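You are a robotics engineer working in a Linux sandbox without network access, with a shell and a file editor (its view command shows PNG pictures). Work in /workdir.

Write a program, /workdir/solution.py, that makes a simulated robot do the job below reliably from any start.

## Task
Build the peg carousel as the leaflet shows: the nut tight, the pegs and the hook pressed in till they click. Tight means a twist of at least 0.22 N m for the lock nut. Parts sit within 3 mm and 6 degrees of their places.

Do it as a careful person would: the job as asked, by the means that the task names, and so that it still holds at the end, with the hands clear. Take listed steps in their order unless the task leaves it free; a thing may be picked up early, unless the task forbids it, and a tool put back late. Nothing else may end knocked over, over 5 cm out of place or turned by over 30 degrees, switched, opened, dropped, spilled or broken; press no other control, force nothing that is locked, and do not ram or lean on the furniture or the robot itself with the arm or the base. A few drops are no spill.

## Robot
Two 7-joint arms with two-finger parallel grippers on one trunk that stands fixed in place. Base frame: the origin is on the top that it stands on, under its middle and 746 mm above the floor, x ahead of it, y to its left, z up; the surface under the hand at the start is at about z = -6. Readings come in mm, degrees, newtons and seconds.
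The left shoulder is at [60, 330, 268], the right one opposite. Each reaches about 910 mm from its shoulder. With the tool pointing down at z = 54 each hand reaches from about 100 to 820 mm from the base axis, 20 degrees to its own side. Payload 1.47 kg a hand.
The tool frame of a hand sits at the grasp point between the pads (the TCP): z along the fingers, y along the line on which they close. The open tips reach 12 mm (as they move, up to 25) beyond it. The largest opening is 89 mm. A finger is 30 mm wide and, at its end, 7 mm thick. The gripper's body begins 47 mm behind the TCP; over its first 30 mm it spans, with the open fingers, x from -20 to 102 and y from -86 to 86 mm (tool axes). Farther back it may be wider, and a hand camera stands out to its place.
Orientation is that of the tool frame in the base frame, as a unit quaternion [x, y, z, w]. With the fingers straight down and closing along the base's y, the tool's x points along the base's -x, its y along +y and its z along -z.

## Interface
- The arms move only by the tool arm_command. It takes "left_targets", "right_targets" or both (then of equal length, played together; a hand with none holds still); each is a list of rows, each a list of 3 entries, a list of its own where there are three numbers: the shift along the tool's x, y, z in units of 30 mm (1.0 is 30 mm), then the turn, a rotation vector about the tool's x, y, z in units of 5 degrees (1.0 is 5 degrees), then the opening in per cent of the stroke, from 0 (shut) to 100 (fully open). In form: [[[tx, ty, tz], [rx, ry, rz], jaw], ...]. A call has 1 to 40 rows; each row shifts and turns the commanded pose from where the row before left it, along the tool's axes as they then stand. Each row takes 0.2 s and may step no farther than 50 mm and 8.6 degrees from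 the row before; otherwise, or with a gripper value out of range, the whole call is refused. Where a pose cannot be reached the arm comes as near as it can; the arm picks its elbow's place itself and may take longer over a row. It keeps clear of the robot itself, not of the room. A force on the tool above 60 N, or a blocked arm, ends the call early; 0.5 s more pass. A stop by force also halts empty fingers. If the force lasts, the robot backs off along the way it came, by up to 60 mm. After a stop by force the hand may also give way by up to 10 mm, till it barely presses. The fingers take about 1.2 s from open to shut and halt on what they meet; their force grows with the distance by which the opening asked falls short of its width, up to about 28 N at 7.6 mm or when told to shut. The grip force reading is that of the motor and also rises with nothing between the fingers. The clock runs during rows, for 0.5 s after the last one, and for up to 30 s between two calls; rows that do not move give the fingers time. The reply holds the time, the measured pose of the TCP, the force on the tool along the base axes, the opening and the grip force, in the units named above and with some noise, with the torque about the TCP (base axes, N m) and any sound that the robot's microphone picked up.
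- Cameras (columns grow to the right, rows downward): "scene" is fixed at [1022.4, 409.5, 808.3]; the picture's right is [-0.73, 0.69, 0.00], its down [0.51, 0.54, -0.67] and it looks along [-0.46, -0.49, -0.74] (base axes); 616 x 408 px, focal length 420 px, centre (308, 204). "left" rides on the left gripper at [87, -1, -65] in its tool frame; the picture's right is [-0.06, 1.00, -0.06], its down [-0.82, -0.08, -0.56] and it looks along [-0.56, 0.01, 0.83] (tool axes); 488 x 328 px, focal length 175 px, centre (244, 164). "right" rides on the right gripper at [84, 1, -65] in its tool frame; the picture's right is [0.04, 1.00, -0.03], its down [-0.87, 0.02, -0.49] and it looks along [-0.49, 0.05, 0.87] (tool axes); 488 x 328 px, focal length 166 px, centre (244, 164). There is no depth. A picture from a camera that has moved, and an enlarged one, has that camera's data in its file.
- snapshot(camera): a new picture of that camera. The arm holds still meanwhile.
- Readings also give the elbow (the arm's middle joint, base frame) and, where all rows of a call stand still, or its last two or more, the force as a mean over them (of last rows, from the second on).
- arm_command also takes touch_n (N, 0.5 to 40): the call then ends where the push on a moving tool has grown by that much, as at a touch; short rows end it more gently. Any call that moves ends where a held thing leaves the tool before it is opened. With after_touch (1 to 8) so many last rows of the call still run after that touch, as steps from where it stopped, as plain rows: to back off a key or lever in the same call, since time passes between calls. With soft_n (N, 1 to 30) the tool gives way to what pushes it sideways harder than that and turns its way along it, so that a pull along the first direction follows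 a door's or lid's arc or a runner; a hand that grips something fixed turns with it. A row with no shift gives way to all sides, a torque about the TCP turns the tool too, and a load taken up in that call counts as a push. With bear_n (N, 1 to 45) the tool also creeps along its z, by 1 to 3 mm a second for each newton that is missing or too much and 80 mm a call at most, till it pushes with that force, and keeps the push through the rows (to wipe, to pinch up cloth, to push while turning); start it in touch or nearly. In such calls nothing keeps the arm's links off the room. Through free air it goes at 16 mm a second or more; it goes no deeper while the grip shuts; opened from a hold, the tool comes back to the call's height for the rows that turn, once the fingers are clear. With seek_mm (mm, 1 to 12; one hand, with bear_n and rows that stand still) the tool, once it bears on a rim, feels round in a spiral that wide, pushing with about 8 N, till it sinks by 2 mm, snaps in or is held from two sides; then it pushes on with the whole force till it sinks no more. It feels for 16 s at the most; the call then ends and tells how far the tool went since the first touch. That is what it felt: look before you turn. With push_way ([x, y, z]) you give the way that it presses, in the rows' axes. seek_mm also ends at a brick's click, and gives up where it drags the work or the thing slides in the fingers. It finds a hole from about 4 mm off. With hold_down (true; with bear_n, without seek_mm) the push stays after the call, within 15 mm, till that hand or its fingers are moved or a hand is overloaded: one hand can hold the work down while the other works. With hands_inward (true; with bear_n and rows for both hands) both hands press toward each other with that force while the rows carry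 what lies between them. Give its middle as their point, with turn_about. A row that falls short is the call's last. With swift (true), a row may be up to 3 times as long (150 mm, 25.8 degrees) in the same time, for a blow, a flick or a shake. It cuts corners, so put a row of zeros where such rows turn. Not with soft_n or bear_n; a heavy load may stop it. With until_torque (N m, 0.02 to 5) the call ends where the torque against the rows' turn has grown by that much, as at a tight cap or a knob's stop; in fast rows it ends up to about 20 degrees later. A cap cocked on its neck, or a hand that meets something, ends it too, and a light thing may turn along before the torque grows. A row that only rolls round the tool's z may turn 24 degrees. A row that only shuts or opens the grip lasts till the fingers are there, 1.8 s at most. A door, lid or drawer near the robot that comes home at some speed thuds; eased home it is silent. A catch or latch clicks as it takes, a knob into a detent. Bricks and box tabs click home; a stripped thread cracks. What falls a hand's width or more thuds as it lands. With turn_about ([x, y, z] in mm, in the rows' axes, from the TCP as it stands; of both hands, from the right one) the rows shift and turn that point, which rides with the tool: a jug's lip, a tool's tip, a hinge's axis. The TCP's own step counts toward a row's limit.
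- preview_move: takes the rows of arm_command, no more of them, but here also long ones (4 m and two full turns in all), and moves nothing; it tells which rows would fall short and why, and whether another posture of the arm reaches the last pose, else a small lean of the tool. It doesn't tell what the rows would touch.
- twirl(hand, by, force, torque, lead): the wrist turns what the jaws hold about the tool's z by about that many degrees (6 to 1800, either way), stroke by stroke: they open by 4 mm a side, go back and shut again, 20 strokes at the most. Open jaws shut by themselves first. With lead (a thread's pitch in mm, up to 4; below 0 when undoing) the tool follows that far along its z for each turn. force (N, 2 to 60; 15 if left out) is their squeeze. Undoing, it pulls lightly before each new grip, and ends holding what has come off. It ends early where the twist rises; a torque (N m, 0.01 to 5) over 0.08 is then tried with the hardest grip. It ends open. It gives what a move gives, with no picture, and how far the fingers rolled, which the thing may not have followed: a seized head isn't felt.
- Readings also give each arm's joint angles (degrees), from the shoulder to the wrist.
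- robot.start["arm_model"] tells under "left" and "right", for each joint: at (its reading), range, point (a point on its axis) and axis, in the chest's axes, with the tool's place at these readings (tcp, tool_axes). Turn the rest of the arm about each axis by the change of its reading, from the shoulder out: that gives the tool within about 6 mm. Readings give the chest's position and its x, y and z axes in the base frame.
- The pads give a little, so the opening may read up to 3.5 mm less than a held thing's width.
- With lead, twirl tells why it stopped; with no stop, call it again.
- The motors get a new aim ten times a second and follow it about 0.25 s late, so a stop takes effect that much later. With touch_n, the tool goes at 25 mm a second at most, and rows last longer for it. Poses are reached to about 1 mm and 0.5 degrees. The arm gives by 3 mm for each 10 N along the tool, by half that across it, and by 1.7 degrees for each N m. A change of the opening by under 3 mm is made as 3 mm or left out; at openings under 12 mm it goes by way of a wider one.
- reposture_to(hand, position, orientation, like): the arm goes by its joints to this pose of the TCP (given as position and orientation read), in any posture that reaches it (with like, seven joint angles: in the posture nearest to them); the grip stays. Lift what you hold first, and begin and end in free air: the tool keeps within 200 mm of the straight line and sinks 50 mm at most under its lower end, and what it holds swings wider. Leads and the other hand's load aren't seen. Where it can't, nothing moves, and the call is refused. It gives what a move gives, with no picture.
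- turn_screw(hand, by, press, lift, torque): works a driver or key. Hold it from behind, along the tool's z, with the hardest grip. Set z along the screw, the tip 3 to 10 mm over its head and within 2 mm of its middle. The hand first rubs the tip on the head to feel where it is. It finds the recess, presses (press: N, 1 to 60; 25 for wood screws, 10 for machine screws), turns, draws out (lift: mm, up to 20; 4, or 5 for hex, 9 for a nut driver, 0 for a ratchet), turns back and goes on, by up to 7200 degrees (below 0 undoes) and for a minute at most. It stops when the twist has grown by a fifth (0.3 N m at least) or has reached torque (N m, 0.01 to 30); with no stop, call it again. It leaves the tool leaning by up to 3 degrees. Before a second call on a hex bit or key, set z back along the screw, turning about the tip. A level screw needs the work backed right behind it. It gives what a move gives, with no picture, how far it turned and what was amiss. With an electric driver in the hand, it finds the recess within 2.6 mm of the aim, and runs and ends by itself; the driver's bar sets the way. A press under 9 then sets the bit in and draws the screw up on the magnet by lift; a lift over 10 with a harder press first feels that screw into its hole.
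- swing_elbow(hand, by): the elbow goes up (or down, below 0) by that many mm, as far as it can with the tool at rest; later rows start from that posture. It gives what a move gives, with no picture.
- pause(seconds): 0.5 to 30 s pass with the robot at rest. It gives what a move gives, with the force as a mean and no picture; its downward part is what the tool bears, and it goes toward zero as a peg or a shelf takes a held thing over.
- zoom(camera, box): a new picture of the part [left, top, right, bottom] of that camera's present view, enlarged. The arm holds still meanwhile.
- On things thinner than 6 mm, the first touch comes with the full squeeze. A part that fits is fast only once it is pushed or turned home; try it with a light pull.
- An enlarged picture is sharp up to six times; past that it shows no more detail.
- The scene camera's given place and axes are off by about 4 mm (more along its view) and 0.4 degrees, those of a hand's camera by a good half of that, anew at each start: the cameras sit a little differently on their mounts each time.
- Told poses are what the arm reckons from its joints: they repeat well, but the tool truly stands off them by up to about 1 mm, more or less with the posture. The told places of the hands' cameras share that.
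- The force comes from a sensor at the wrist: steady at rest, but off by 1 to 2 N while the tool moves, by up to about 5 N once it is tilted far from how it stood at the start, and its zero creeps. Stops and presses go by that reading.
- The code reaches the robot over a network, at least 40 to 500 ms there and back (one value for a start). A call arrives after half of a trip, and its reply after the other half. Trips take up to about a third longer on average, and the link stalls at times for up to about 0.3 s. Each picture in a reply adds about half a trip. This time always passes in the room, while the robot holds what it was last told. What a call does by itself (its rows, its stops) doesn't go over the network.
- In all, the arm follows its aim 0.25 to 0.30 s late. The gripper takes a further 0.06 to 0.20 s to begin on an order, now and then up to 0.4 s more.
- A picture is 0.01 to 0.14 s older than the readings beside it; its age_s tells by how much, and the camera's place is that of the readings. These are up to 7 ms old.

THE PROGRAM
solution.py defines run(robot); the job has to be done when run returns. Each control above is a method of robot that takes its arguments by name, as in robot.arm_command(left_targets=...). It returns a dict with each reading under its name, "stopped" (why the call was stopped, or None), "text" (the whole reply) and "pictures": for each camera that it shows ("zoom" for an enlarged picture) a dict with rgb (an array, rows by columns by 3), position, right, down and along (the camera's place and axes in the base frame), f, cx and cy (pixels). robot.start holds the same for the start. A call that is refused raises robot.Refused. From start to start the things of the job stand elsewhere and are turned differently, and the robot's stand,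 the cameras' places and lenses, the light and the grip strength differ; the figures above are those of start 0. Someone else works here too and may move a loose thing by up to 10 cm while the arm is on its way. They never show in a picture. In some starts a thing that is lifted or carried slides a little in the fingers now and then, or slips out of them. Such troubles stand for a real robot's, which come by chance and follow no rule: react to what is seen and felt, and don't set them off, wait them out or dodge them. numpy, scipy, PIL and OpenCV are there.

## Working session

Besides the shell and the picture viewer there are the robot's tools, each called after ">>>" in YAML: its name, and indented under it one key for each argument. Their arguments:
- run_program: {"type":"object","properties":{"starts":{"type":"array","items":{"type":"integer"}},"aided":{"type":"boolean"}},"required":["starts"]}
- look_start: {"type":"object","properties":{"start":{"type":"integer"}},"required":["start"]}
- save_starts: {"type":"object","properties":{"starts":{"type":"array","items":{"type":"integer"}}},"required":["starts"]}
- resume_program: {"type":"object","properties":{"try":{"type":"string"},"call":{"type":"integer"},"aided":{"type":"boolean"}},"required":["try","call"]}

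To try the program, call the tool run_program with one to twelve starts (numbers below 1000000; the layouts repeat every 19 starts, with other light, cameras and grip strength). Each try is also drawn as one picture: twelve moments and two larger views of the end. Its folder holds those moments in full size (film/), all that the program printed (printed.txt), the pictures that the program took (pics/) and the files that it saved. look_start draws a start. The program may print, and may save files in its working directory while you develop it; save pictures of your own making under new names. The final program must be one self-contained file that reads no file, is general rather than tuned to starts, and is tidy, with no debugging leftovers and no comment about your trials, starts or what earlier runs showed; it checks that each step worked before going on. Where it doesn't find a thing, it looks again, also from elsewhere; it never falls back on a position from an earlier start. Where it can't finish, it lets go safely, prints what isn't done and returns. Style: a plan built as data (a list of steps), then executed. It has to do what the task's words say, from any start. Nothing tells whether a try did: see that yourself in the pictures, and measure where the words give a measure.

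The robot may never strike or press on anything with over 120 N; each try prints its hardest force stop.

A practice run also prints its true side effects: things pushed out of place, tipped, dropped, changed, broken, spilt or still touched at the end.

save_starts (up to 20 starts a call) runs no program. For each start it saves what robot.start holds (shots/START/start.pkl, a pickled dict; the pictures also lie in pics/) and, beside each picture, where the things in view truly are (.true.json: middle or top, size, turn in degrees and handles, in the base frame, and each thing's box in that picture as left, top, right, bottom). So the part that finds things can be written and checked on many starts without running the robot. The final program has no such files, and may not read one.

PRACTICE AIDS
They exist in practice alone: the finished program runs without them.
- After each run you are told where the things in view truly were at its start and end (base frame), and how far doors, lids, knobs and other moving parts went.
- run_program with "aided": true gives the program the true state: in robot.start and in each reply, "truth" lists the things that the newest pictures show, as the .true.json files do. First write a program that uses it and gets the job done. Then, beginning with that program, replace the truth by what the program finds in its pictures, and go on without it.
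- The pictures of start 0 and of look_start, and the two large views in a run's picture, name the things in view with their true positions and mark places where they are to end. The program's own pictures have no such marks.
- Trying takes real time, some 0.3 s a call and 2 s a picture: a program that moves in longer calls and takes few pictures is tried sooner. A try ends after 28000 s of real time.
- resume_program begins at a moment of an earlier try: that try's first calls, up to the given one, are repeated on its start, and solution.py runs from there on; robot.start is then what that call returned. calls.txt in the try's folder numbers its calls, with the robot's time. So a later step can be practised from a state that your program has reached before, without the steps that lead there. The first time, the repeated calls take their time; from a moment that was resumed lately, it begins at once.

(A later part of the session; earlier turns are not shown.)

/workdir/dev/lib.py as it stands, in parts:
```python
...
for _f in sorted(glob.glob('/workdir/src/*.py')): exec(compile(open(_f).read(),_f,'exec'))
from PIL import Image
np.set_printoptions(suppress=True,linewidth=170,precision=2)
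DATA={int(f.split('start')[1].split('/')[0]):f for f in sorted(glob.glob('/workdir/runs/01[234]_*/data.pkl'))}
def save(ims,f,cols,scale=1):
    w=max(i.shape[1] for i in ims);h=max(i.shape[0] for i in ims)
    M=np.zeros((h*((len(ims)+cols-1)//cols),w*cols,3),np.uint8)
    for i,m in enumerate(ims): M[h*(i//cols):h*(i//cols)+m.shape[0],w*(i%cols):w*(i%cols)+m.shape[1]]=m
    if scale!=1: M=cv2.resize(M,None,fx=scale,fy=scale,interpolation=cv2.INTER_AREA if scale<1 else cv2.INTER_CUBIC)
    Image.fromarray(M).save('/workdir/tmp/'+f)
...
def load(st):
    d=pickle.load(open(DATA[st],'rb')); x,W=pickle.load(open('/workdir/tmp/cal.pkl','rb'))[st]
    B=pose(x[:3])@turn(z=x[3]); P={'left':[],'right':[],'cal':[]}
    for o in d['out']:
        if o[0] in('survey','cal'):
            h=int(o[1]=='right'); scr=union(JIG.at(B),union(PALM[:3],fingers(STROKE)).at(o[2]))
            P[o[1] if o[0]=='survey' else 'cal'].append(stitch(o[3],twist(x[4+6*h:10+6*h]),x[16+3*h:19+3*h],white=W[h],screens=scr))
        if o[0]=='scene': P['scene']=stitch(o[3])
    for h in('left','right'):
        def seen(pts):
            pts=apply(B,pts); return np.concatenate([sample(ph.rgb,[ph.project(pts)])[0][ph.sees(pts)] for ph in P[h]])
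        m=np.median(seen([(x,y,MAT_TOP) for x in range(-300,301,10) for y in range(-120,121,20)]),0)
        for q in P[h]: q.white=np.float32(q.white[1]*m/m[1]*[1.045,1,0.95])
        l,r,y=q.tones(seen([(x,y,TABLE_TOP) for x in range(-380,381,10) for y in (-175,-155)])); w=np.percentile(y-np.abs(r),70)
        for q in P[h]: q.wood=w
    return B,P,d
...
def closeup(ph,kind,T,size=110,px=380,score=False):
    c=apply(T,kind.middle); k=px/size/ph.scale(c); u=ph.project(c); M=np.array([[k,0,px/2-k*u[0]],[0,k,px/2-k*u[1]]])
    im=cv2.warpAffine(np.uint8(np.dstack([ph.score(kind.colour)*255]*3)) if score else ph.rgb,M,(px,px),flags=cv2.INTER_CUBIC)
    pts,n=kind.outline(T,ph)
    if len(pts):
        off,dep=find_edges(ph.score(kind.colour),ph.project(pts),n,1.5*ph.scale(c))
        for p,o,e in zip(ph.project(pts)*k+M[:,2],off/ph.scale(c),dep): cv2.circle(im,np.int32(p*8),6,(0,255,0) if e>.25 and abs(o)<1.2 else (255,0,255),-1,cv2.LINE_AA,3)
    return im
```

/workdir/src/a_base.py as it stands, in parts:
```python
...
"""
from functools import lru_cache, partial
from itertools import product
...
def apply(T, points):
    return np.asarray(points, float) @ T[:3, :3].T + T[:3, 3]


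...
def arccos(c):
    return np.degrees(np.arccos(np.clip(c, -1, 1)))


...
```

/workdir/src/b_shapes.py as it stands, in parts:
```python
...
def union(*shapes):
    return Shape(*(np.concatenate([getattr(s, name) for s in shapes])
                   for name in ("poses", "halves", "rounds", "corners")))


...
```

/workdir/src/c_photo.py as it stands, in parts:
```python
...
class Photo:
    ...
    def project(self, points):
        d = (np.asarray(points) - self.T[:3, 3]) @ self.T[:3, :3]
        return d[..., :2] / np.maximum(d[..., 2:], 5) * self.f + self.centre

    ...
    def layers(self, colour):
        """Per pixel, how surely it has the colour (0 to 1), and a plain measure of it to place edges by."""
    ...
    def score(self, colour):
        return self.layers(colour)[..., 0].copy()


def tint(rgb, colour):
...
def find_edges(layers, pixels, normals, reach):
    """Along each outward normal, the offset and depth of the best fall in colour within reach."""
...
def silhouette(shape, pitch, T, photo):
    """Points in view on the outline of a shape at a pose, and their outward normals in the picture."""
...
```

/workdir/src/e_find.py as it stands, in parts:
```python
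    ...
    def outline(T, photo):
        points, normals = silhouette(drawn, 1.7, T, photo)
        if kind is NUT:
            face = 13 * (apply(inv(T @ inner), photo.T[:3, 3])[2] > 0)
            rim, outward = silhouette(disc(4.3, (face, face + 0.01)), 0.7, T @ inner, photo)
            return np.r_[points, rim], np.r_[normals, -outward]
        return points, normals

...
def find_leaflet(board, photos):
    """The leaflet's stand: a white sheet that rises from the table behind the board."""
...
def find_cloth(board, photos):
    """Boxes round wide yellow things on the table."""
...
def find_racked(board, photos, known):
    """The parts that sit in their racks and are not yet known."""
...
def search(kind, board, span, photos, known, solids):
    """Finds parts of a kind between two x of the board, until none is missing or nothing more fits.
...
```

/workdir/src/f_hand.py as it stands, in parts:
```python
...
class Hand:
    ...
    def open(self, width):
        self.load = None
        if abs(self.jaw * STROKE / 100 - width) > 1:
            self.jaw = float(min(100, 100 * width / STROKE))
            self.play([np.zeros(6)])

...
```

View /workdir/start0/pics/000_scene.png

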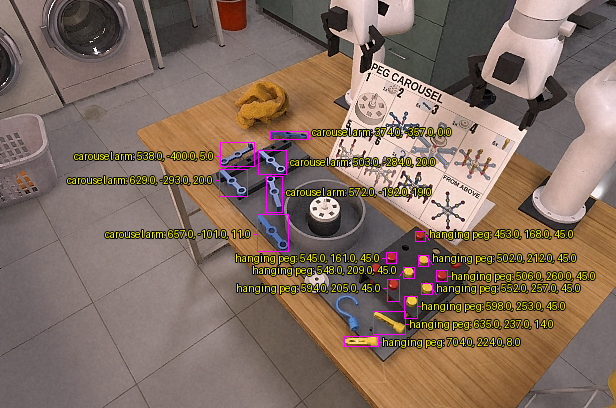

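```bash
cd /workdir && export OMP_NUM_THREADS=1 OPENBLAS_NUM_THREADS=1 && python - <<'E'
import re
s=open('src/a_base.py').read()
s=s.replace("from functools import lru_cache, partial","from collections import namedtuple\nfrom dataclasses import dataclass\nfrom functools import lru_cache, partial")
open('src/a_base.py','w').write(s)
s=open('dev/lib.py').read()
s=s.replace("from PIL import Image","""from PIL import Image
VERBOSE=0
def note(level,*a):
    if level<=VERBOSE: print(*[np.round(x,2) if isinstance(x,(float,np.floating,np.ndarray)) else x for x in a])""")
s=s.replace("l,r,y=q.tones(seen([(x,y,TABLE_TOP) for x in range(-380,381,10) for y in (-175,-155)])); w=np.percentile(y-np.abs(r),70)",
"w=np.percentile(tint(np.log(seen([(x,y,TABLE_TOP) for x in range(-380,381,10) for y in (-175,-155)])/q.white+.05),'yellow'),70)")
s=s.replace("pts,n=kind.outline(T,ph)","pts,n=silhouette(kind.shape,1.7,T,ph)").replace("find_edges(ph.score(kind.colour)","find_edges(ph.layers(kind.colour)")
open('dev/lib.py','w').write(s)
E
cat > tmp/c7.py <<'E'
import sys; sys.path.insert(0,'/workdir/dev')
import lib
from lib import *
sts=[int(a) for a in sys.argv[1:]] or sorted(DATA); lib.VERBOSE=2*(len(sts)<3)
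ims=[]; OUT={}
for st in sts:
    B,P,d=load(st); t=time.time(); leaf=find_leaflet(B,P['left']+P['right']); cl=find_cloth(B,P['left']+P['right']); solids=union(GROUND.at(B),JIG.at(B),leaf,*cl)
    parts=find_racked(B,P['left']+P['right'],[]); nr=len(parts)
    for h,span,kk in(('right',(-460,60),[ARM]),('left',(40,400),[HOOK,YELLOW,RED,NUT]),('right',(-460,60),[NUT])):
        for kind in kk: parts+=search(kind,B,span,P[h],parts,solids)
    tr={tuple(t['centre']):t for t in d['truth']}; err=[]
    for c,t_ in tr.items():
        isarm='arm' in t_['name']; cand=[(norm(apply(p.T,(50,0,-3.5) if isarm else (0,0,-21))-c),arccos(p.T[2,2])-t_['tilt']) for p in parts if (p.kind is ARM)==isarm]
        e=min(cand); 
        if e[0]>2 or abs(e[1])>4: err.append((t_['name'][-3:],apply(inv(B),c).round().tolist(),t_['tilt'],np.round(e,1).tolist()))
    print(st,[sum(p.kind is k for p in parts) for k in KINDS],nr,len(cl),'%.1fs'%(time.time()-t),err)
    OUT[st]=(B,leaf.poses[1]@inv(LEAFLET.poses[1]),[(p.kind.name,p.T) for p in parts],[(c.poses,c.halves,c.rounds,c.corners) for c in cl])
    if len(sts)<3:
        for ph in P['left']+P['right']:
            im=ph.rgb.copy()
            for p in parts:
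                for u in ph.project(silhouette(p.kind.shape,1.7,p.T,ph)[0]): im[int(round(u[1])),int(round(u[0]))]=(0,255,0)
            ims.append(im[40:540,170:820])
if ims: save(ims,'a.png',3)
else: pickle.dump(OUT,open('tmp/found.pkl','wb'))
E
time python tmp/c1.py | cut -c1-200; time python tmp/c7.py
```

```text
0 [542.35 -39.59  65.36  85.93] [-0.14 -0.24  1.31 -0.06  0.04 -0.  ] [-0.13 -0.29 -6.89  0.18 -0.19  0.09] [-0.34  0.9   0.03] rms [0.21 0.15 0.19 0.09 0.13 0.05] sh 0.93
1 [562.65   1.8   62.18  80.72] [-0.28  3.71  3.27 -0.03  0.2  -0.16] [ 0.49 -0.27 -2.98  0.33 -0.1   0.11] [-0.36  0.23 -0.09] rms [0.2  0.16 0.32 0.12 0.19 0.04] sh 0.93
2 [508.98 153.96  70.88  77.04] [ 1.29 -1.44 -2.27  0.31  0.09  0.17] [-1.36 -1.04  0.22 -0.06  0.04 -0.16] [0.2  0.16 0.32] rms [0.28 0.27 0.32 0.13 0.15 0.03] sh 0.94
3 [499.28 -46.5   65.36  97.83] [-1.33  0.15  0.45 -0.09  0.01  0.19] [ 0.55 -1.16  1.22 -0.09  0.24 -0.18] [-0.34 -0.63  0.21] rms [0.29 0.19 0.24 0.07 0.12 0.06] sh 0.92
4 [492.27 -54.39  63.03  96.52] [ 0.56  2.98 -0.46  0.27 -0.11  0.02] [ 1.97 -1.21 -4.16 -0.13 -0.17 -0.  ] [-0.66 -0.65 -0.1 ] rms [0.4  0.23 0.53 0.13 0.16 0.04] sh 0.93
5 [519.01 -55.53  63.79  93.66] [-1.68  0.54  0.63 -0.01  0.03  0.16] [-3.15 -2.16  1.98 -0.09  0.01 -0.07] [ 0.02 -0.17  0.07] rms [0.15 0.18 0.21 0.06 0.06 0.04] sh 0.94
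6 [ 507.14 -116.68   64.94   75.34] [-1.92  1.54  2.14 -0.06  0.03  0.13] [-0.94 -0.41 -3.2   0.13  0.04 -0.04] [ 0.39  0.03 -0.29] rms [0.21 0.15 0.31 0.07 0.07 0.05] sh 0.91
7 [541.17 100.92  64.73  98.79] [-0.68  0.65 -0.17  0.03 -0.06  0.  ] [ 1.49  1.38  0.11  0.13 -0.12 -0.04] [0.32 0.36 0.44] rms [0.18 0.19 0.22 0.07 0.09 0.04] sh 0.95
9 [497.59  10.45  64.67  90.91] [ 0.05  2.58  0.45 -0.02 -0.09 -0.07] [ 0.85  2.17 -0.72  0.01  0.1   0.01] [-0.57  1.13  0.25] rms [0.14 0.18 0.14 0.06 0.05 0.04] sh 0.92
11 [ 507.92 -157.23   71.58   77.14] [-2.24  1.13  1.19 -0.17  0.16 -0.16] [ 1.03 -1.46 -4.32  0.13 -0.22  0.27] [-1.05 -0.08 -0.17] rms [0.32 0.13 0.33 0.09 0.14 0.07] sh 0.94
12 [501.32 -36.54  67.17  80.88] [-0.4   2.27 -0.15 -0.17  0.12 -0.02] [ 1.04 -2.25 -2.32  0.05  0.02  0.05] [-0.07 -0.35  0.14] rms [0.15 0.16 0.15 0.07 0.09 0.02] sh 0.92
13 [467.28  78.76  65.33 100.95] [-1.34  1.67  5.71 -0.05  0.07  0.03] [-0.66 -1.89 -6.16 -0.28  0.01 -0.03] [ 1.79 -0.23  0.23] rms [0.16 0.25 0.26 0.11 0.14 0.05] sh 0.94
14 [503.14 144.93  62.13 103.52] [-1.98 -1.9   5.04 -0.13  0.06 -0.13] [-3.98 -0.55 -2.18  0.03 -0.12  0.01] [-0.2   0.2   0.28] rms [0.16 0.25 0.19 0.08 0.08 0.08] sh 0.94
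18 [538.52 -45.37  71.77  91.23] [ 0.36 -0.81  2.28 -0.2  -0.02  0.01] [ 0.31 -0.57 -4.54 -0.14 -0.01  0.01] [ 0.08 -0.22  0.15] rms [0.16 0.12 0.26 0.09 0.12 0.02] sh 0.93
{0: [[254, 245, 239], [248, 232, 223]], 1: [[194, 178, 183], [239, 217, 215]], 2: [[218, 215, 206], [188, 187, 181]], 3: [[249, 243, 240], [254, 254, 254]], 4: [[187, 178, 180], [212, 201, 207]], 5: [
0 [6, 1, 6, 6, 1] 12 1 3.4s []
1 [6, 1, 6, 6, 1] 9 1 3.5s [('peg', [306.0, -158.0, -64.0], 83, [2.2, 0.3]), ('peg', [154.0, 90.0, -52.0], 85, [3.3, -1.2]), ('peg', [292.0, 147.0, -57.0], 71, [4.5, -6.1]), ('peg', [289.0, -87.0, -52.0], 85, [3.5, 2.8])]
2 [6, 1, 6, 6, 1] 12 1 2.8s []
3 [6, 1, 6, 6, 1] 10 0 3.7s [('peg', [207.0, -84.0, -52.0], 85, [3.1, 1.3]), ('peg', [152.0, 24.0, -52.0], 85, [4.8, 1.3])]
4 [6, 1, 6, 6, 1] 11 0 3.3s [('arm', [-268.0, -123.0, -46.0], 3, [2.2, 0.5])]
5 [6, 1, 6, 6, 1] 11 1 3.7s []
6 [6, 1, 6, 5, 1] 10 1 5.4s [('arm', [-296.0, -124.0, -47.0], 90, [1.9, -7.5]), ('peg', [250.0, -31.0, -52.0], 85, [52.7, -85.0])]
7 [6, 1, 6, 6, 1] 12 1 4.0s []
9 [6, 1, 6, 6, 1] 10 1 3.7s [('arm', [-264.0, -171.0, -61.0], 180, [3.3, -4.6]), ('arm', [-301.0, 139.0, -55.0], 99, [1.5, -4.0]), ('peg', [165.0, -82.0, -53.0], 85, [2.1, -0.0])]
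11 [6, 1, 6, 6, 1] 9 1 4.1s [('arm', [-285.0, 63.0, -46.0], 0, [1.6, 4.2]), ('arm', [-230.0, 123.0, -47.0], 3, [2.5, 0.9]), ('peg', [225.0, 145.0, -58.0], 99, [5.3, 7.7]), ('peg', [297.0, -121.0, -53.0], 84, [2.1, -1.7])]
12 [6, 1, 6, 5, 1] 12 2 3.8s [('peg', [289.0, 146.0, -57.0], 71, [68.3, -71.0])]
13 [6, 1, 5, 6, 1] 11 1 4.4s [('peg', [308.0, -73.0, -51.0], 85, [37.8, 16.9])]
14 [6, 1, 5, 6, 1] 9 1 4.5s [('arm', [-124.0, -111.0, -57.0], 13, [2.4, -0.2]), ('peg', [158.0, 97.0, -52.0], 85, [3.3, 0.1]), ('peg', [297.0, -33.0, -20.0], 0, [36.8, 101.0]), ('peg', [164.0, -97.0, -52.0], 85, [3.5, 1.0])]
18 [6, 1, 6, 6, 1] 11 1 3.2s [('peg', [260.0, -71.0, -53.0], 83, [1.0, 4.4]), ('peg', [296.0, -68.0, -53.0], 85, [2.3, 1.1])]
real	0m9.351s
user	0m9.149s
sys	0m0.124s

real	0m54.201s
user	0m54.077s
sys	0m1.149s
```

```bash
cd /workdir && export OMP_NUM_THREADS=1 OPENBLAS_NUM_THREADS=1 && python tmp/c7.py 12 | grep -v "try arm"; cp tmp/a.png tmp/a12.png; python tmp/c7.py 13 | grep -v "try arm"; cp tmp/a.png tmp/a13.png; python tmp/c7.py 14 | grep -v "try arm"; cp tmp/a.png tmp/a14.png; python - <<'E'
from PIL import Image
import numpy as np
ims=[np.array(Image.open(f'/workdir/tmp/a{k}.png'))[:500] for k in (12,13,14)]
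Image.fromarray(np.vstack(ims)).save('/workdir/tmp/a.png')
E
```

```text
try hook 0.85 [ 271. -110.  -40.] 7 0.89 575
try yellow peg 0.94 [ 217. -110.  -49.] 7 0.72 394
try yellow peg 0.83 [304. -77. -52.] 4 0.8 303
try yellow peg 0.69 [262. -77. -52.] 9 0.78 220
try red peg 0.68 [163. 130. -43.] 10 0.94 231
try red peg 0.5 [289. 151. -58.] 3 0.25 261
try red peg 0.41 [313. 166. -67.] 4 0.51 113
try red peg 0.39 [274. 136. -43.] 10 0.57 121
try red peg 0.37 [307. 151. -40.] 12 0.2 256
try lock nut 0.39 [  55. -122.   -4.] 5 0.35 264
try lock nut 0.34 [ 55. -98.  23.] 6 0.22 281
try lock nut 0.3 [ 124. -200.  -67.] 5 0.17 186
try lock nut 0.26 [  40. -131.  -22.] 4 0.31 259
try lock nut 0.47 [  -1. -134.  -49.] 2 0.93 300
12 [6, 1, 6, 5, 1] 12 2 4.2s [('peg', [289.0, 146.0, -57.0], 71, [68.3, -71.0])]
try hook 0.95 [ 259. -104.  -49.] 6 0.87 695
try yellow peg 0.81 [ 196. -122.  -52.] 5 0.75 399
try yellow peg 0.51 [307. -74. -46.] 11 0.56 309
try yellow peg 0.38 [289. -47. -46.] 8 0.52 82
try yellow peg 0.32 [295. -83. -25.] 14 0.19 120
try yellow peg 0.29 [304. -56. -28.] 10 0.32 95
try red peg 0.83 [220. -80. -49.] 8 0.84 317
try lock nut 0.63 [124. -53. -49.] 2 0.94 438
13 [6, 1, 5, 6, 1] 11 1 4.5s [('peg', [308.0, -73.0, -51.0], 85, [37.8, 16.9])]
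try hook 0.94 [313. -92. -52.] 5 0.82 705
try yellow peg 0.92 [253. -98. -52.] 7 0.78 389
try yellow peg 0.76 [154.  82. -46.] 7 0.81 273
try yellow peg 0.65 [298. -44.   8.] 12 0.51 404
try yellow peg 0.55 [298. -17.   2.] 12 0.63 257
try yellow peg 0.5 [313. -35. -10.] 10 0.5 319
try yellow peg 0.51 [277. -32.  17.] 12 0.4 421
try red peg 0.98 [166. -89. -46.] 6 0.76 393
try red peg 0.72 [220. -65. -52.] 7 0.9 268
try lock nut 0.7 [  79. -137.  -67.] 3 0.89 452
14 [6, 1, 5, 6, 1] 9 1 4.7s [('arm', [-124.0, -111.0, -57.0], 13, [2.4, -0.2]), ('peg', [158.0, 97.0, -52.0], 85, [3.3, 0.1]), ('peg', [297.0, -33.0, -20.0], 0, [36.8, 101.0]), ('peg', [164.0, -97.0, -52.0], 85, [3.5, 1.0])]
```

View /workdir/tmp/a.png

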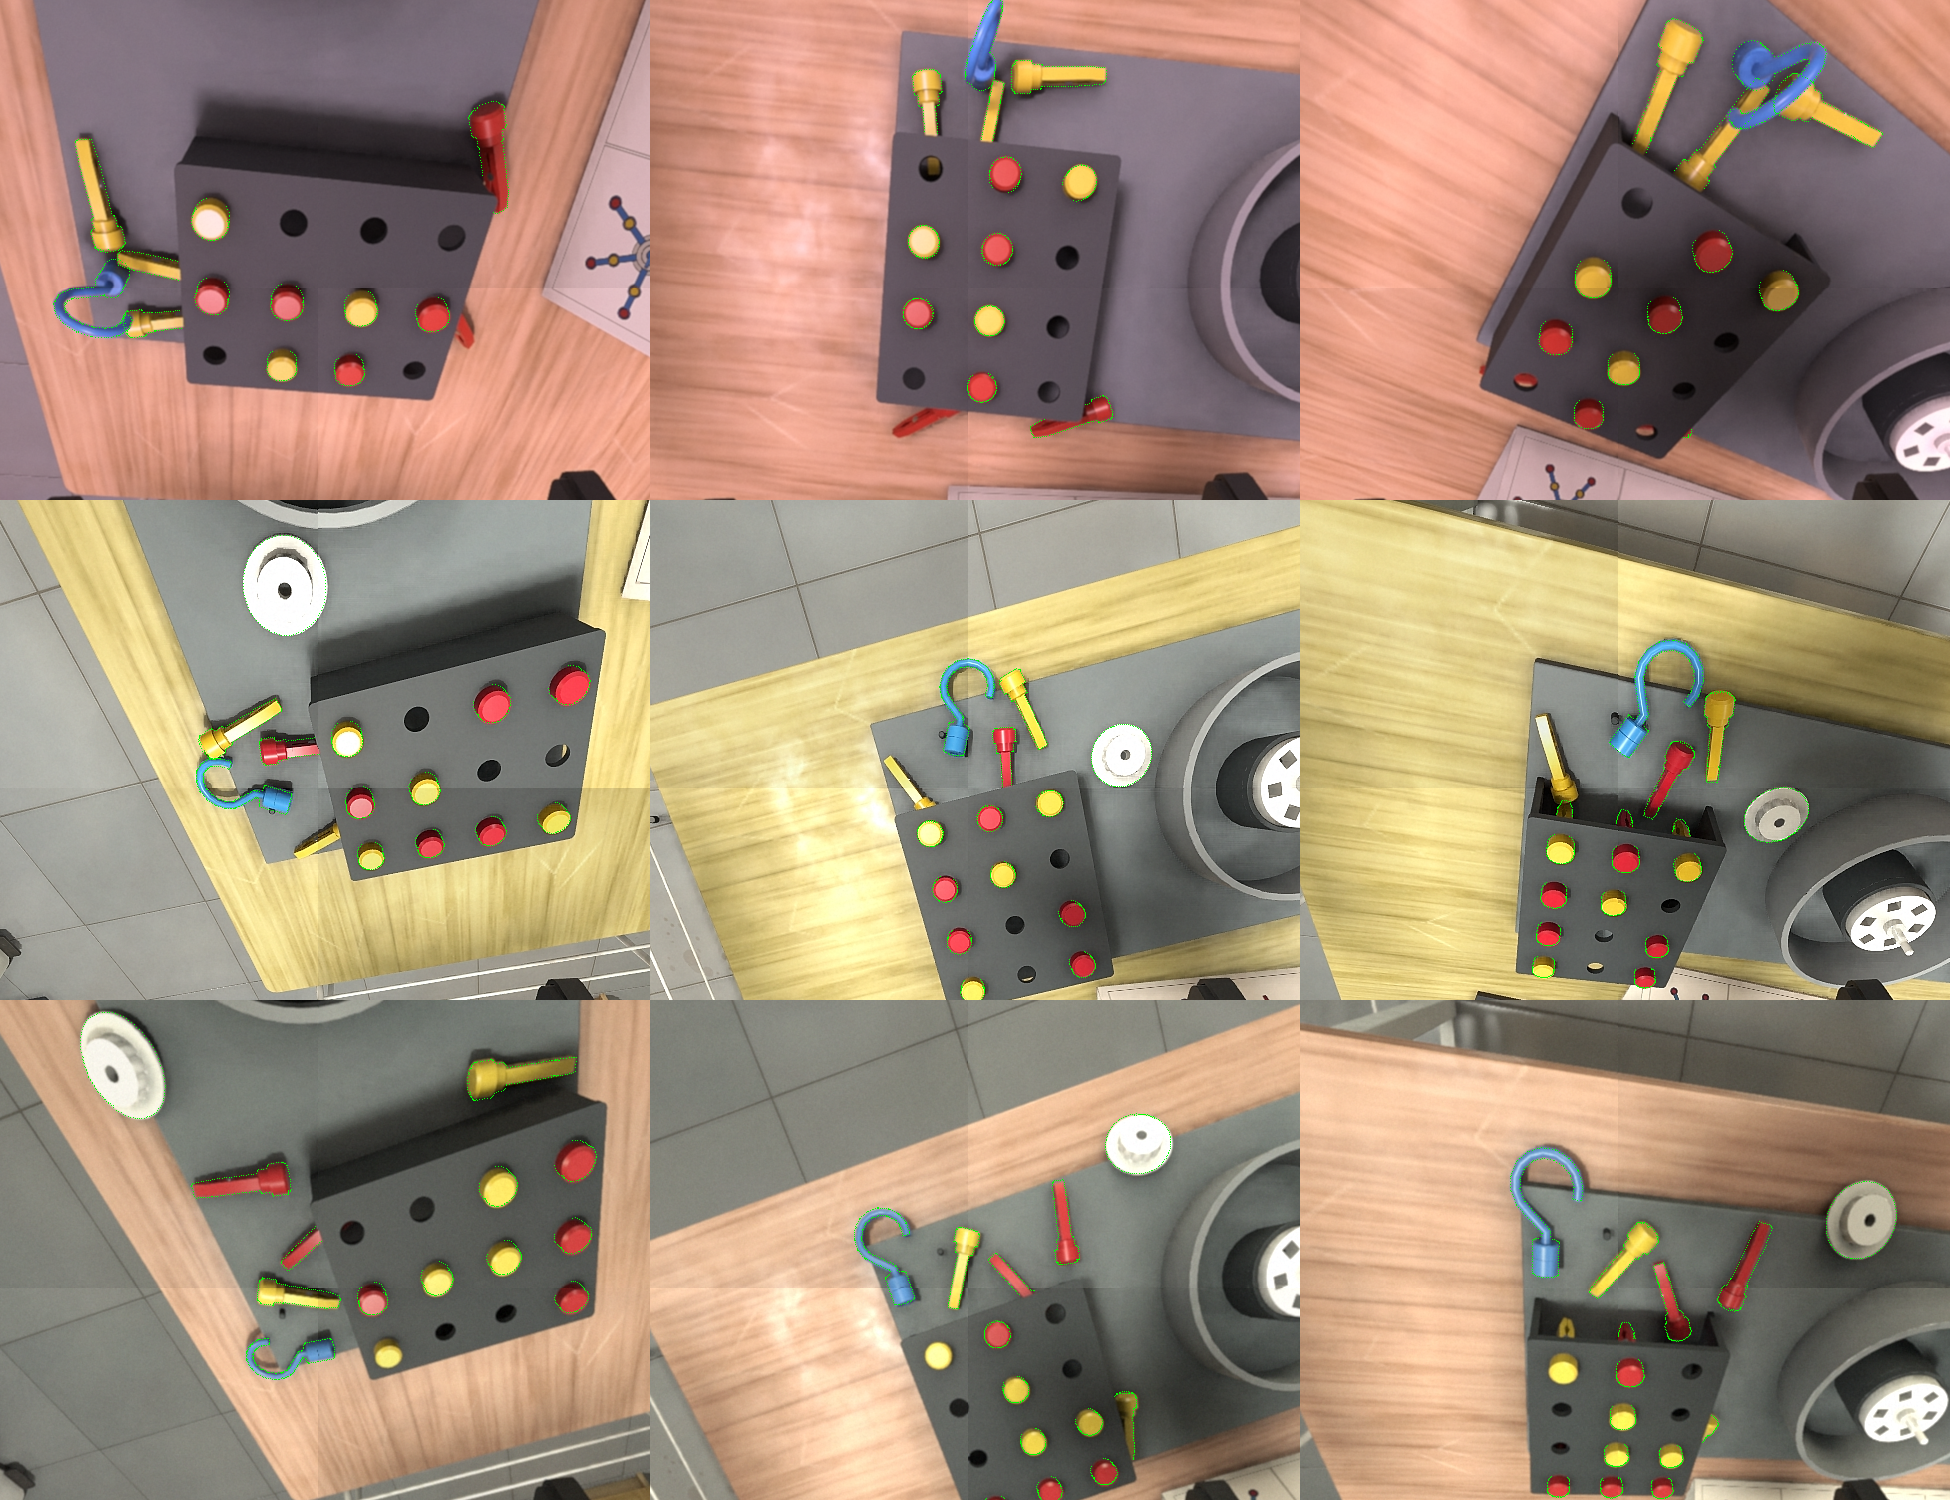

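```bash
cd /workdir && df -h . | tail -1; ls runs/009_start0 runs/010_start0 runs/011_start0; tail -c 2500 runs/009_start0/printed.txt; echo ------; head -c 3000 runs/010_start0/printed.txt; echo; tail -5 runs/010_start0/calls.txt; python - <<'E'
import pickle
s=pickle.load(open('/workdir/shots/0/start.pkl','rb'))
print(s.keys()); print(s['arm_model']['left'])
E
```

```text
/dev/vda        252G  2.0G   80G   3% /
runs/009_start0:
calls.txt
film
film.png
pics
printed.txt
solution.py

runs/010_start0:
calls.txt
film
film.png
pics
printed.txt
solution.py

runs/011_start0:
calls.txt
film
film.png
pics
printed.txt
solution.py
dict_keys(['stopped', 'text', 'time', 'left_position', 'left_orientation', 'left_contact_force', 'left_torque', 'left_gripper_width', 'left_gripper_force', 'left_joint angles', 'left_elbow', 'right_position', 'right_orientation', 'right_contact_force', 'right_torque', 'right_gripper_width', 'right_gripper_force', 'right_joint angles', 'right_elbow', "left joints allow a turn about the tool's z of", 'chest position', 'chest axes', 'stopped in row 1 (left hand)', 'truth', 'pictures', 'arm_model'])
jump [ 531. -191.  161.] [   2.    7.    2.  125.   46.   52. -112.] [0.1, 7.0, 3.7, 125.3, 45.5, 52.2, -112.3] 100.9 None [0. 0. 0.]
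grip 42 t 102.3 [531.1, -191.3, 160.7] F [0.1, 0.7, 0.5] w 36.7 0.0 None None
go [ 531.9 -180.   104.4] t 103.6 [531.5, -180.6, 105.0] F [0.3, 0.5, 0.3] w 36.7 0.1 None None
go [ 533.2 -162.8   79.8] t 105.7 [533.2, -162.4, 79.5] F [0.2, 0.5, 0.5] w 36.7 0.0 None None
grip 0 t 107.3 [533.2, -162.6, 79.6] F [0.3, 0.5, 0.5] w 24.4 28.2 None None
twirl t 158.8 [558.0, -31.0, 142.5] F [0.3, -0.5, 0.0] w 88.8 0.0 the force on the tool changed by as much as was asked; the commanded pose is now the measured one None
     {'fingers rolled': 99.0, 'strokes': 3}
[0.09, 0.03, -0.02] [23.5, 37.0, 17.1, 80.1, -10.3, 68.4, -63.6] [0.4, 0.6, 0.5]
------
jump [ 530. -210.  141.] [ -13.   17.    4.  124.   66.   68. -138.] [-12.4, 17.0, 4.2, 124.3, 66.2, 68.7, -137.6] 101.4 None [-0.3  0.2  0.8]
grip 42 t 102.8 [529.4, -209.3, 141.6] F [0.1, 0.8, 0.8] w 36.7 0.0 None None
go [ 531.  -192.3   91. ] t 104.0 [531.7, -192.0, 90.2] F [0.0, 0.6, 0.6] w 36.7 0.1 None None
go [ 532.9 -166.3   76. ] t 106.0 [532.5, -166.4, 76.4] F [-0.1, 0.7, 0.6] w 36.7 0.1 None None
grip 30 t 107.5 [532.4, -166.6, 76.4] F [0.1, 0.7, 0.7] w 26.9 0.0 None None
roll 120 t 110.5 [542.7, -39.4, 109.2] F [-0.5, -0.2, 2.3] w 36.1 27.5 None None
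       [0.09, 0.07, 0.02] [18.4, 35.8, 24.2, 90.3, -16.6, 57.6, -107.7] [-0.3, 0.6, 0.7]
grip 50 t 111.9 [542.5, -39.5, 108.0] F [0.1, -0.8, -0.2] w 44.8 0.0 None None
go [542.5 -39.5 109. ] t 113.0 [542.6, -39.6, 109.2] F [0.0, -0.8, -0.6] w 44.8 0.0 None None
roll -240 t 116.2 [542.8, -39.3, 108.6] F [0.0, 0.2, 0.0] w 44.8 0.2 None None
       [-0.03, 0.01, -0.02] [51.4, 34.7, -17.6, 90.6, 11.8, 56.6, 115.5] [0.1, 0.9, 0.7]
grip 0 t 117.9 [542.6, -39.8, 108.7] F [0.0, -0.1, 0.2] w 36.1 27.5 None None
roll 240 t 121.1 [542.5, -39.7, 107.7] F [-0.4, 0.1, 2.4] w 36.1 27.8 None None
       [0.07, 0.05, 0.0] [15.7, 36.6, 27.6, 90.5, -19.0, 57.6, -106.2] [-0.4, 0.7, 0.7]
grip 50 t 122.3 [542.6, -39.8, 106.7] F [0.0, -0.1, 1.1] w 44.8 0.1 None None
go [542.6 -39.8 107.7] t 123.4 [542.4, -39.8, 107.3] F [0.1, -0.2, -0.2] w 44.8 0.0 None None
roll -240 t 126.7 [542.3, -40.2, 107.1] F [0.6, -0.4, -0.3] w 44.8 0.0 None None
       [0.07, 0.1, -0.01] [49.4, 34.4, -14.9, 90.8, 10.3, 56.1, 116.4] [0.1, 0.9, 0.6]
grip 0 t 128.4 [542.4, -39.8, 107.8] F [0.5, -0.4, 1.2] w 35.6 27.5 None None
roll 240 t 131.7 [542.8, -39.7, 107.0] F [1.3, -1.3, 3.0] w 35.6 28.3 None None
       [0.17, 0.12, 0.01] [14.2, 37.1, 29.6, 90.6, -20.8, 57.6, -105.1] [-0.2, 0.9, 0.7]
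grip 50 t 132.9 [542.3, -40.0, 105.7] F [-0.1, -0.8, 1.2] w 44.8 0.2 None None
go [542.3 -40.  106.7] t 133.9 [542.5, -39.8, 105.7] F [0.0, -0.8, 0.6] w 44.8 0.0 None None
roll -240 t 137.3 [542.3, -39.7, 106.0] F [0.3, -0.2, -0.4] w 44.8 0.0 None None
       [0.05, 0.06, -0.01] [48.1, 34.2, -13.3, 91.0, 9.2, 55.8, 117.0] [0.1, 0.8, 0.8]
grip 0 t 138.7 [542.8, -40.0, 106.9] F [0.2, -0.4, 1.2] w 35.6 28.4 None None
roll 240 t 142.0 [542.9, -39.8, 106.1] F [0.7, 0.1, 2.3] w 35.6 28.9 None None
       [0.11, 0.09, 0.0] [13.3, 37.5, 30.9, 90.5, -21.8, 57.9, -104.4] [-0.4, 0.6, 0.6]
grip 50 t 143.2 [542.2, -39.9, 104.9] F [0.4, -0.6, 0.2] w 44.8 0.0 None None
go [542.2 -39.9 105.9] t 144.4 [542.2, -39.8, 106.2] F [0.4, -0.7, -0.4] w 44.8 0.0 None None
roll -240 t 147.9 [542.6, -39.8, 106.2] F [0.4, -0.2, -0.8] w 44.8 0.2 None None
       [0.05, 0.06, -0.02] [47.3, 34.2, -12.3, 90.9, 8.3, 55.8, 117.6] [0.0, 0.9, 0.7]
grip 0 t 149.3 [542.6, -39.8, 106.5] F [0.3, -0.1, -0.7] w 36.1 28.0 None None
roll 240 t 152.5 [542.2, -39.7, 105.4] F [-0.1, 0.0, 2.7] w 36.1 27.5 None None
       [0.11, 0.09, -0.01] [12.4, 37.9, 32.0, 90.5, -22.4, 58.1, -103.9] [-0.1, 0.7
106 197.4 s arm_command
107 197.8 s zoom
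108 200.8 s arm_command
109 202.2 s arm_command
110 202.5 s zoom
dict_keys(['stopped', 'text', 'time', 'left_position', 'left_orientation', 'left_contact_force', 'left_torque', 'left_gripper_width', 'left_gripper_force', 'left_joint angles', 'left_elbow', 'right_position', 'right_orientation', 'right_contact_force', 'right_torque', 'right_gripper_width', 'right_gripper_force', 'right_joint angles', 'right_elbow', 'chest position', 'chest axes', 'pictures', 'arm_model'])
{'at': [51.02, -33.62, -17.31, 123.82, -9.47, 88.51, -143.27], 'range': [[-175.0, 175.0], [-116.0, 118.0], [-175.0, 175.0], [-3.0, 181.0], [-175.0, 175.0], [-95.0, 178.0], [-175.0, 175.0]], 'point': [[60.0, 330.0, 0.0], [60.0, 330.0, 0.0], [-42.0, 456.1, 244.0], [-3.6, 433.5, 271.8], [280.0, 238.0, 339.9], [280.0, 238.0, 339.9], [341.0, 192.4, 243.0]], 'axis': [[0.0, 0.0, -1.0], [0.7774, 0.629, 0.0], [0.3482, -0.4304, -0.8328], [0.5863, 0.7932, -0.1647], [-0.8015, 0.5975, 0.0243], [0.5977, 0.8017, -0.0002], [-0.0012, 0.0011, 1.0]], 'slides': [False, False, False, False, False, False, False], 'tcp': [341.2, 192.3, 93.2], 'tool_axes': [[-1.0, -0.0005, -0.0012], [-0.0005, 1.0, -0.0011], [0.0012, -0.0011, -1.0]]}
```

```bash
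cd /workdir && tail -32 runs/010_start0/solution.py | cut -c1-220; tail -c 2800 runs/010_start0/printed.txt; echo; echo -----; tail -c 2500 runs/011_start0/printed.txt
```

```text
    def view(s,h,P,yaw,tilt,local,k):
        R=rz(yaw)@DOWN@ry(tilt)
        p=np.array(P)-R@np.array(local)
        cur=s.pose(h)[0]
        if cur[2]<170: s.go(h,[cur[0],cur[1],180])
        if s.jump(h,[p[0],p[1],max(p[2],180)],R):
            if p[2]<180: s.go(h,p,R); print('   ',s.last[h+'_joint angles'])
            return s.zoom_at(h,P,k)
B=frame([542.24,-39.29,66],rz(85.81))
def W(*p): return B[:3,:3]@np.array(p,float)+B[:3,3]
def still(b,h,n=1,**kw):
    b.last=b.r.arm_command(**{h+'_targets':[[[0,0,0],[0,0,0],b.jaw[h]]]*n},**kw); b.show(h,'still %s'%kw); extra(b)
def extra(b): print('    ',{k:v for k,v in b.last.items() if not k.startswith(('left_','right_','chest','left j','right j')) and k not in('text','pictures','truth','time','stopped')})
START={'stopped': None, 'time': 0.0, 'left_position': [341.1, 192.3, 361.3], 'left_orientation': [0.0, 1.0, -0.001, 0.001], 'left_contact_force': [0.0, 0.0, 0.0], 'left_torque': [0.0, 0.0, 0.0], 'left_gripper_width': 88.
def roll(b,h,a,step=24,dz=0,**kw):
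    n=int(np.ceil(abs(a)/step)); j0=b.last[h+'_joint angles'][6]
    b.last=b.r.arm_command(**{h+'_targets':[[[0,0,dz/n/30],[0,0,a/n/5],b.jaw[h]]]*n},**kw); b.show(h,'roll %s'%a); print('      ',b.last[h+'_torque'],b.last[h+'_joint angles'],b.last['right_contact_force'])
def run(robot):
    t0=time.time()
    b=Bot2(robot,START); up=np.array([0,0,1.]); b.last=robot.pause(seconds=.5); b.jaw={'left':0,'right':25}
    h='right'; R=rz(85.81+180)@DOWN@ry(60); p=W(-117,0,4)-R[:,2]*12
    b.jump(h,p-R[:,2]*50+40*up,R); b.grip(h,42); b.go(h,p-R[:,2]*30,R); b.go(h,p,R,touch_n=5); b.grip(h,30)
    b.zoom_at('scene',W(0,-30,80),2)
    h='left'; b.zoom_at('right',W(0,0,20),4)
    for i in range(9):
        roll(b,h,120 if i==0 else 240,bear_n=3,until_torque=.15)
        if b.last['stopped']: break
        b.grip(h,50); b.go(h,b.pose(h)[0]+up*1)
        b.zoom_at('right',W(0,0,20),4)
        roll(b,h,-240); b.grip(h,0)
    b.zoom_at('right',W(0,0,20),4)
    print(time.time()-t0)
 [-0.1, 0.7, 0.7]
grip 50 t 153.9 [542.1, -39.5, 104.3] F [0.2, -0.7, 0.3] w 44.8 0.1 None None
go [542.1 -39.5 105.3] t 155.0 [542.0, -39.5, 105.4] F [0.3, -0.4, -0.1] w 44.8 0.1 None None
roll -240 t 158.5 [542.3, -39.9, 104.9] F [0.7, -0.1, 0.2] w 44.8 0.0 None None
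       [0.03, 0.11, -0.02] [46.7, 34.2, -11.5, 91.0, 7.8, 55.6, 118.0] [-0.1, 0.8, 0.7]
grip 0 t 159.9 [542.9, -39.7, 105.6] F [0.2, 0.0, 0.2] w 36.1 28.0 None None
roll 240 t 163.2 [542.5, -40.2, 104.7] F [1.3, -1.2, 2.8] w 36.1 28.0 None None
       [0.11, 0.11, 0.02] [12.0, 38.2, 32.6, 90.5, -23.2, 57.9, -103.6] [-0.3, 1.0, 0.8]
grip 50 t 164.6 [541.8, -39.8, 103.5] F [0.5, -1.0, 0.9] w 44.8 0.0 None None
go [541.8 -39.8 104.5] t 165.6 [541.8, -39.3, 104.1] F [0.5, -0.2, -0.1] w 44.8 0.1 None None
roll -240 t 168.8 [542.2, -39.1, 103.7] F [0.6, -0.4, -0.2] w 44.8 0.0 None None
       [0.07, 0.08, -0.02] [46.3, 34.1, -11.0, 91.2, 7.5, 55.4, 118.1] [-0.1, 0.8, 0.9]
grip 0 t 170.7 [542.1, -39.7, 104.5] F [0.5, -0.4, 1.2] w 36.1 27.7 None None
roll 240 t 174.0 [542.8, -39.9, 103.5] F [-0.3, 0.0, 2.5] w 36.1 28.0 None None
       [0.06, 0.05, 0.02] [11.6, 38.5, 33.1, 90.2, -23.5, 58.2, -103.8] [-0.4, 0.9, 0.9]
grip 50 t 175.2 [542.3, -39.5, 102.5] F [-0.2, -0.3, 1.1] w 44.8 0.1 None None
go [542.3 -39.5 103.5] t 176.2 [542.3, -39.4, 103.4] F [0.5, -0.8, 0.1] w 44.8 0.0 None None
roll -240 t 179.6 [542.5, -39.3, 103.3] F [0.5, -0.5, -0.4] w 44.8 0.0 None None
       [0.1, 0.06, -0.02] [46.0, 34.2, -10.7, 91.1, 7.3, 55.3, 118.2] [0.0, 0.8, 0.6]
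grip 0 t 181.0 [542.3, -39.8, 103.7] F [0.2, -0.7, -0.1] w 36.1 27.5 None None
roll 240 t 184.4 [543.0, -39.7, 103.0] F [0.1, 0.2, 3.9] w 36.1 28.2 None None
       [0.14, 0.18, 0.03] [11.4, 38.6, 33.3, 90.4, -23.8, 58.0, -103.3] [-0.2, 0.9, 0.8]
grip 50 t 185.8 [542.5, -39.9, 101.6] F [-0.3, -0.1, 3.1] w 44.8 0.1 None None
go [542.5 -39.9 102.6] t 186.9 [542.4, -39.8, 101.7] F [0.7, -0.5, 0.9] w 44.8 0.1 None None
roll -240 t 190.2 [542.4, -39.5, 101.9] F [0.4, -0.5, -0.1] w 44.8 0.4 None None
       [0.1, 0.04, -0.01] [46.0, 34.3, -10.6, 91.1, 7.2, 55.3, 118.4] [0.0, 0.8, 0.9]
grip 0 t 191.8 [542.8, -39.7, 103.0] F [-0.4, -0.2, 2.3] w 35.3 28.4 None None
roll 240 t 195.0 [542.5, -39.7, 102.0] F [-0.2, 0.7, 3.6] w 35.3 28.2 None None
       [0.09, 0.07, 0.02] [11.3, 38.7, 33.5, 90.4, -24.0, 58.1, -103.4] [-0.5, 0.7, 0.9]
grip 50 t 196.4 [542.4, -40.0, 101.1] F [0.3, -0.2, 1.2] w 44.5 0.0 None None
go [542.4 -40.  102.1] t 197.4 [542.4, -39.9, 101.1] F [0.5, -0.3, 0.5] w 44.5 0.0 None None
roll -240 t 200.8 [541.9, -39.5, 101.4] F [0.3, -0.8, -0.1] w 44.5 0.1 None None
       [0.13, 0.05, -0.01] [46.1, 34.2, -10.6, 91.5, 7.1, 54.9, 118.7] [0.0, 0.9, 0.6]
grip 0 t 202.2 [542.0, -39.8, 102.4] F [1.3, -1.7, 0.8] w 36.1 27.0 None None
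267.7305507659912

-----
7, 29.5, 99.9] F [-4.5, 2.5, 21.6] w 19.3 27.7 None None
     {'heard': 'snap'}
[([555.0, 32.0, 62.0], 81.0, 1), ([536.0, -111.0, 62.0], -95.0, 0)]
grip 34 t 258.4 [553.9, 29.6, 99.6] F [0.5, -0.4, 0.0] w 30.5 0.1 None None
go [550.8  31.  170.7] t 259.6 [548.0, 32.2, 155.8] F [-0.1, -0.9, -0.5] w 30.0 0.0 None None
150.2663049697876
jump [545. 161. 163.] [ 19.  12.   0. 113.   0.  55.  15.] [15.8, 12.5, 3.9, 112.7, -1.2, 55.0, 15.9] 262.2 None [ 0.5 -2.1 -0.5]
grip 34 t 264.0 [545.1, 160.9, 162.5] F [-0.1, 0.0, -0.2] w 30.5 0.0 None None
go [544.9 161.1 107.7] t 265.2 [545.0, 160.8, 107.8] F [1.1, -0.5, -0.1] w 30.5 0.0 None None
go [544.9 161.1  92.7] t 266.6 [544.6, 161.5, 92.9] F [0.5, -0.6, 0.0] w 30.5 0.0 None None
grip 0 t 268.3 [544.4, 161.5, 92.7] F [0.4, -0.7, -0.2] w 19.3 28.3 None None
go [544.9 161.1 202.7] t 269.8 [544.2, 161.2, 202.4] F [0.1, -0.7, -0.5] w 19.3 28.1 None None
[([554.0, 33.0, 62.0], 81.0, 0), ([535.0, -111.0, 62.0], -95.0, 0)]
go [560.7  75.5 170.7] t 271.6 [562.5, 75.3, 172.1] F [0.7, -0.3, 0.2] w 19.3 28.0 None None
go [560.7  75.5 160.7] t 272.7 [559.8, 75.5, 160.5] F [0.4, -0.6, 0.0] w 19.3 27.9 None None
go [560.7  75.5  97.7] t 276.7 [561.3, 74.5, 101.5] F [0.0, -0.5, 0.7] w 19.3 28.0 stopped in row 2 (left hand): the force on the tool changed by as much as was asked; the commanded pose now lies on the row's line, as far along as the tool got None
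     {'stopped in row 2 (left hand)': "the force on the tool changed by as much as was asked; the commanded pose now lies on the row's line, as far along as the tool got"}
push t 277.8 [561.3, 74.7, 101.2] F [-0.7, -0.2, 3.6] w 19.3 27.7 None None
     {}
push t 278.8 [561.7, 74.8, 100.6] F [-0.5, -0.3, 4.9] w 19.3 28.1 None None
     {}
push t 279.8 [562.0, 75.0, 99.7] F [0.0, 0.5, 6.4] w 19.3 27.6 None None
     {}
push t 280.9 [562.6, 74.8, 99.2] F [-0.6, 1.1, 8.5] w 19.3 28.2 None None
     {}
push t 282.0 [562.9, 75.0, 98.5] F [-0.8, 0.9, 10.7] w 19.3 28.1 None None
     {}
push t 283.0 [563.3, 74.8, 98.3] F [-0.7, 1.8, 12.5] w 19.3 28.0 None None
     {}
push t 284.1 [563.9, 74.9, 97.6] F [-0.9, 1.8, 13.9] w 19.3 28.1 None None
     {}
push t 285.1 [564.4, 75.2, 97.4] F [-2.2, 3.2, 17.2] w 19.6 28.4 None None
     {}
[([555.0, 31.0, 66.0], 77.0, 10), ([527.0, -109.0, 91.0], -99.0, 10)]
grip 34 t 288.1 [564.8, 74.7, 101.2] F [0.5, -0.6, -0.2] w 30.5 0.0 None None
go [560.7  75.5 170.7] t 289.5 [556.6, 75.0, 155.5] F [0.3, 0.0, 0.0] w 30.5 0.1 None None
215.98067092895508
```

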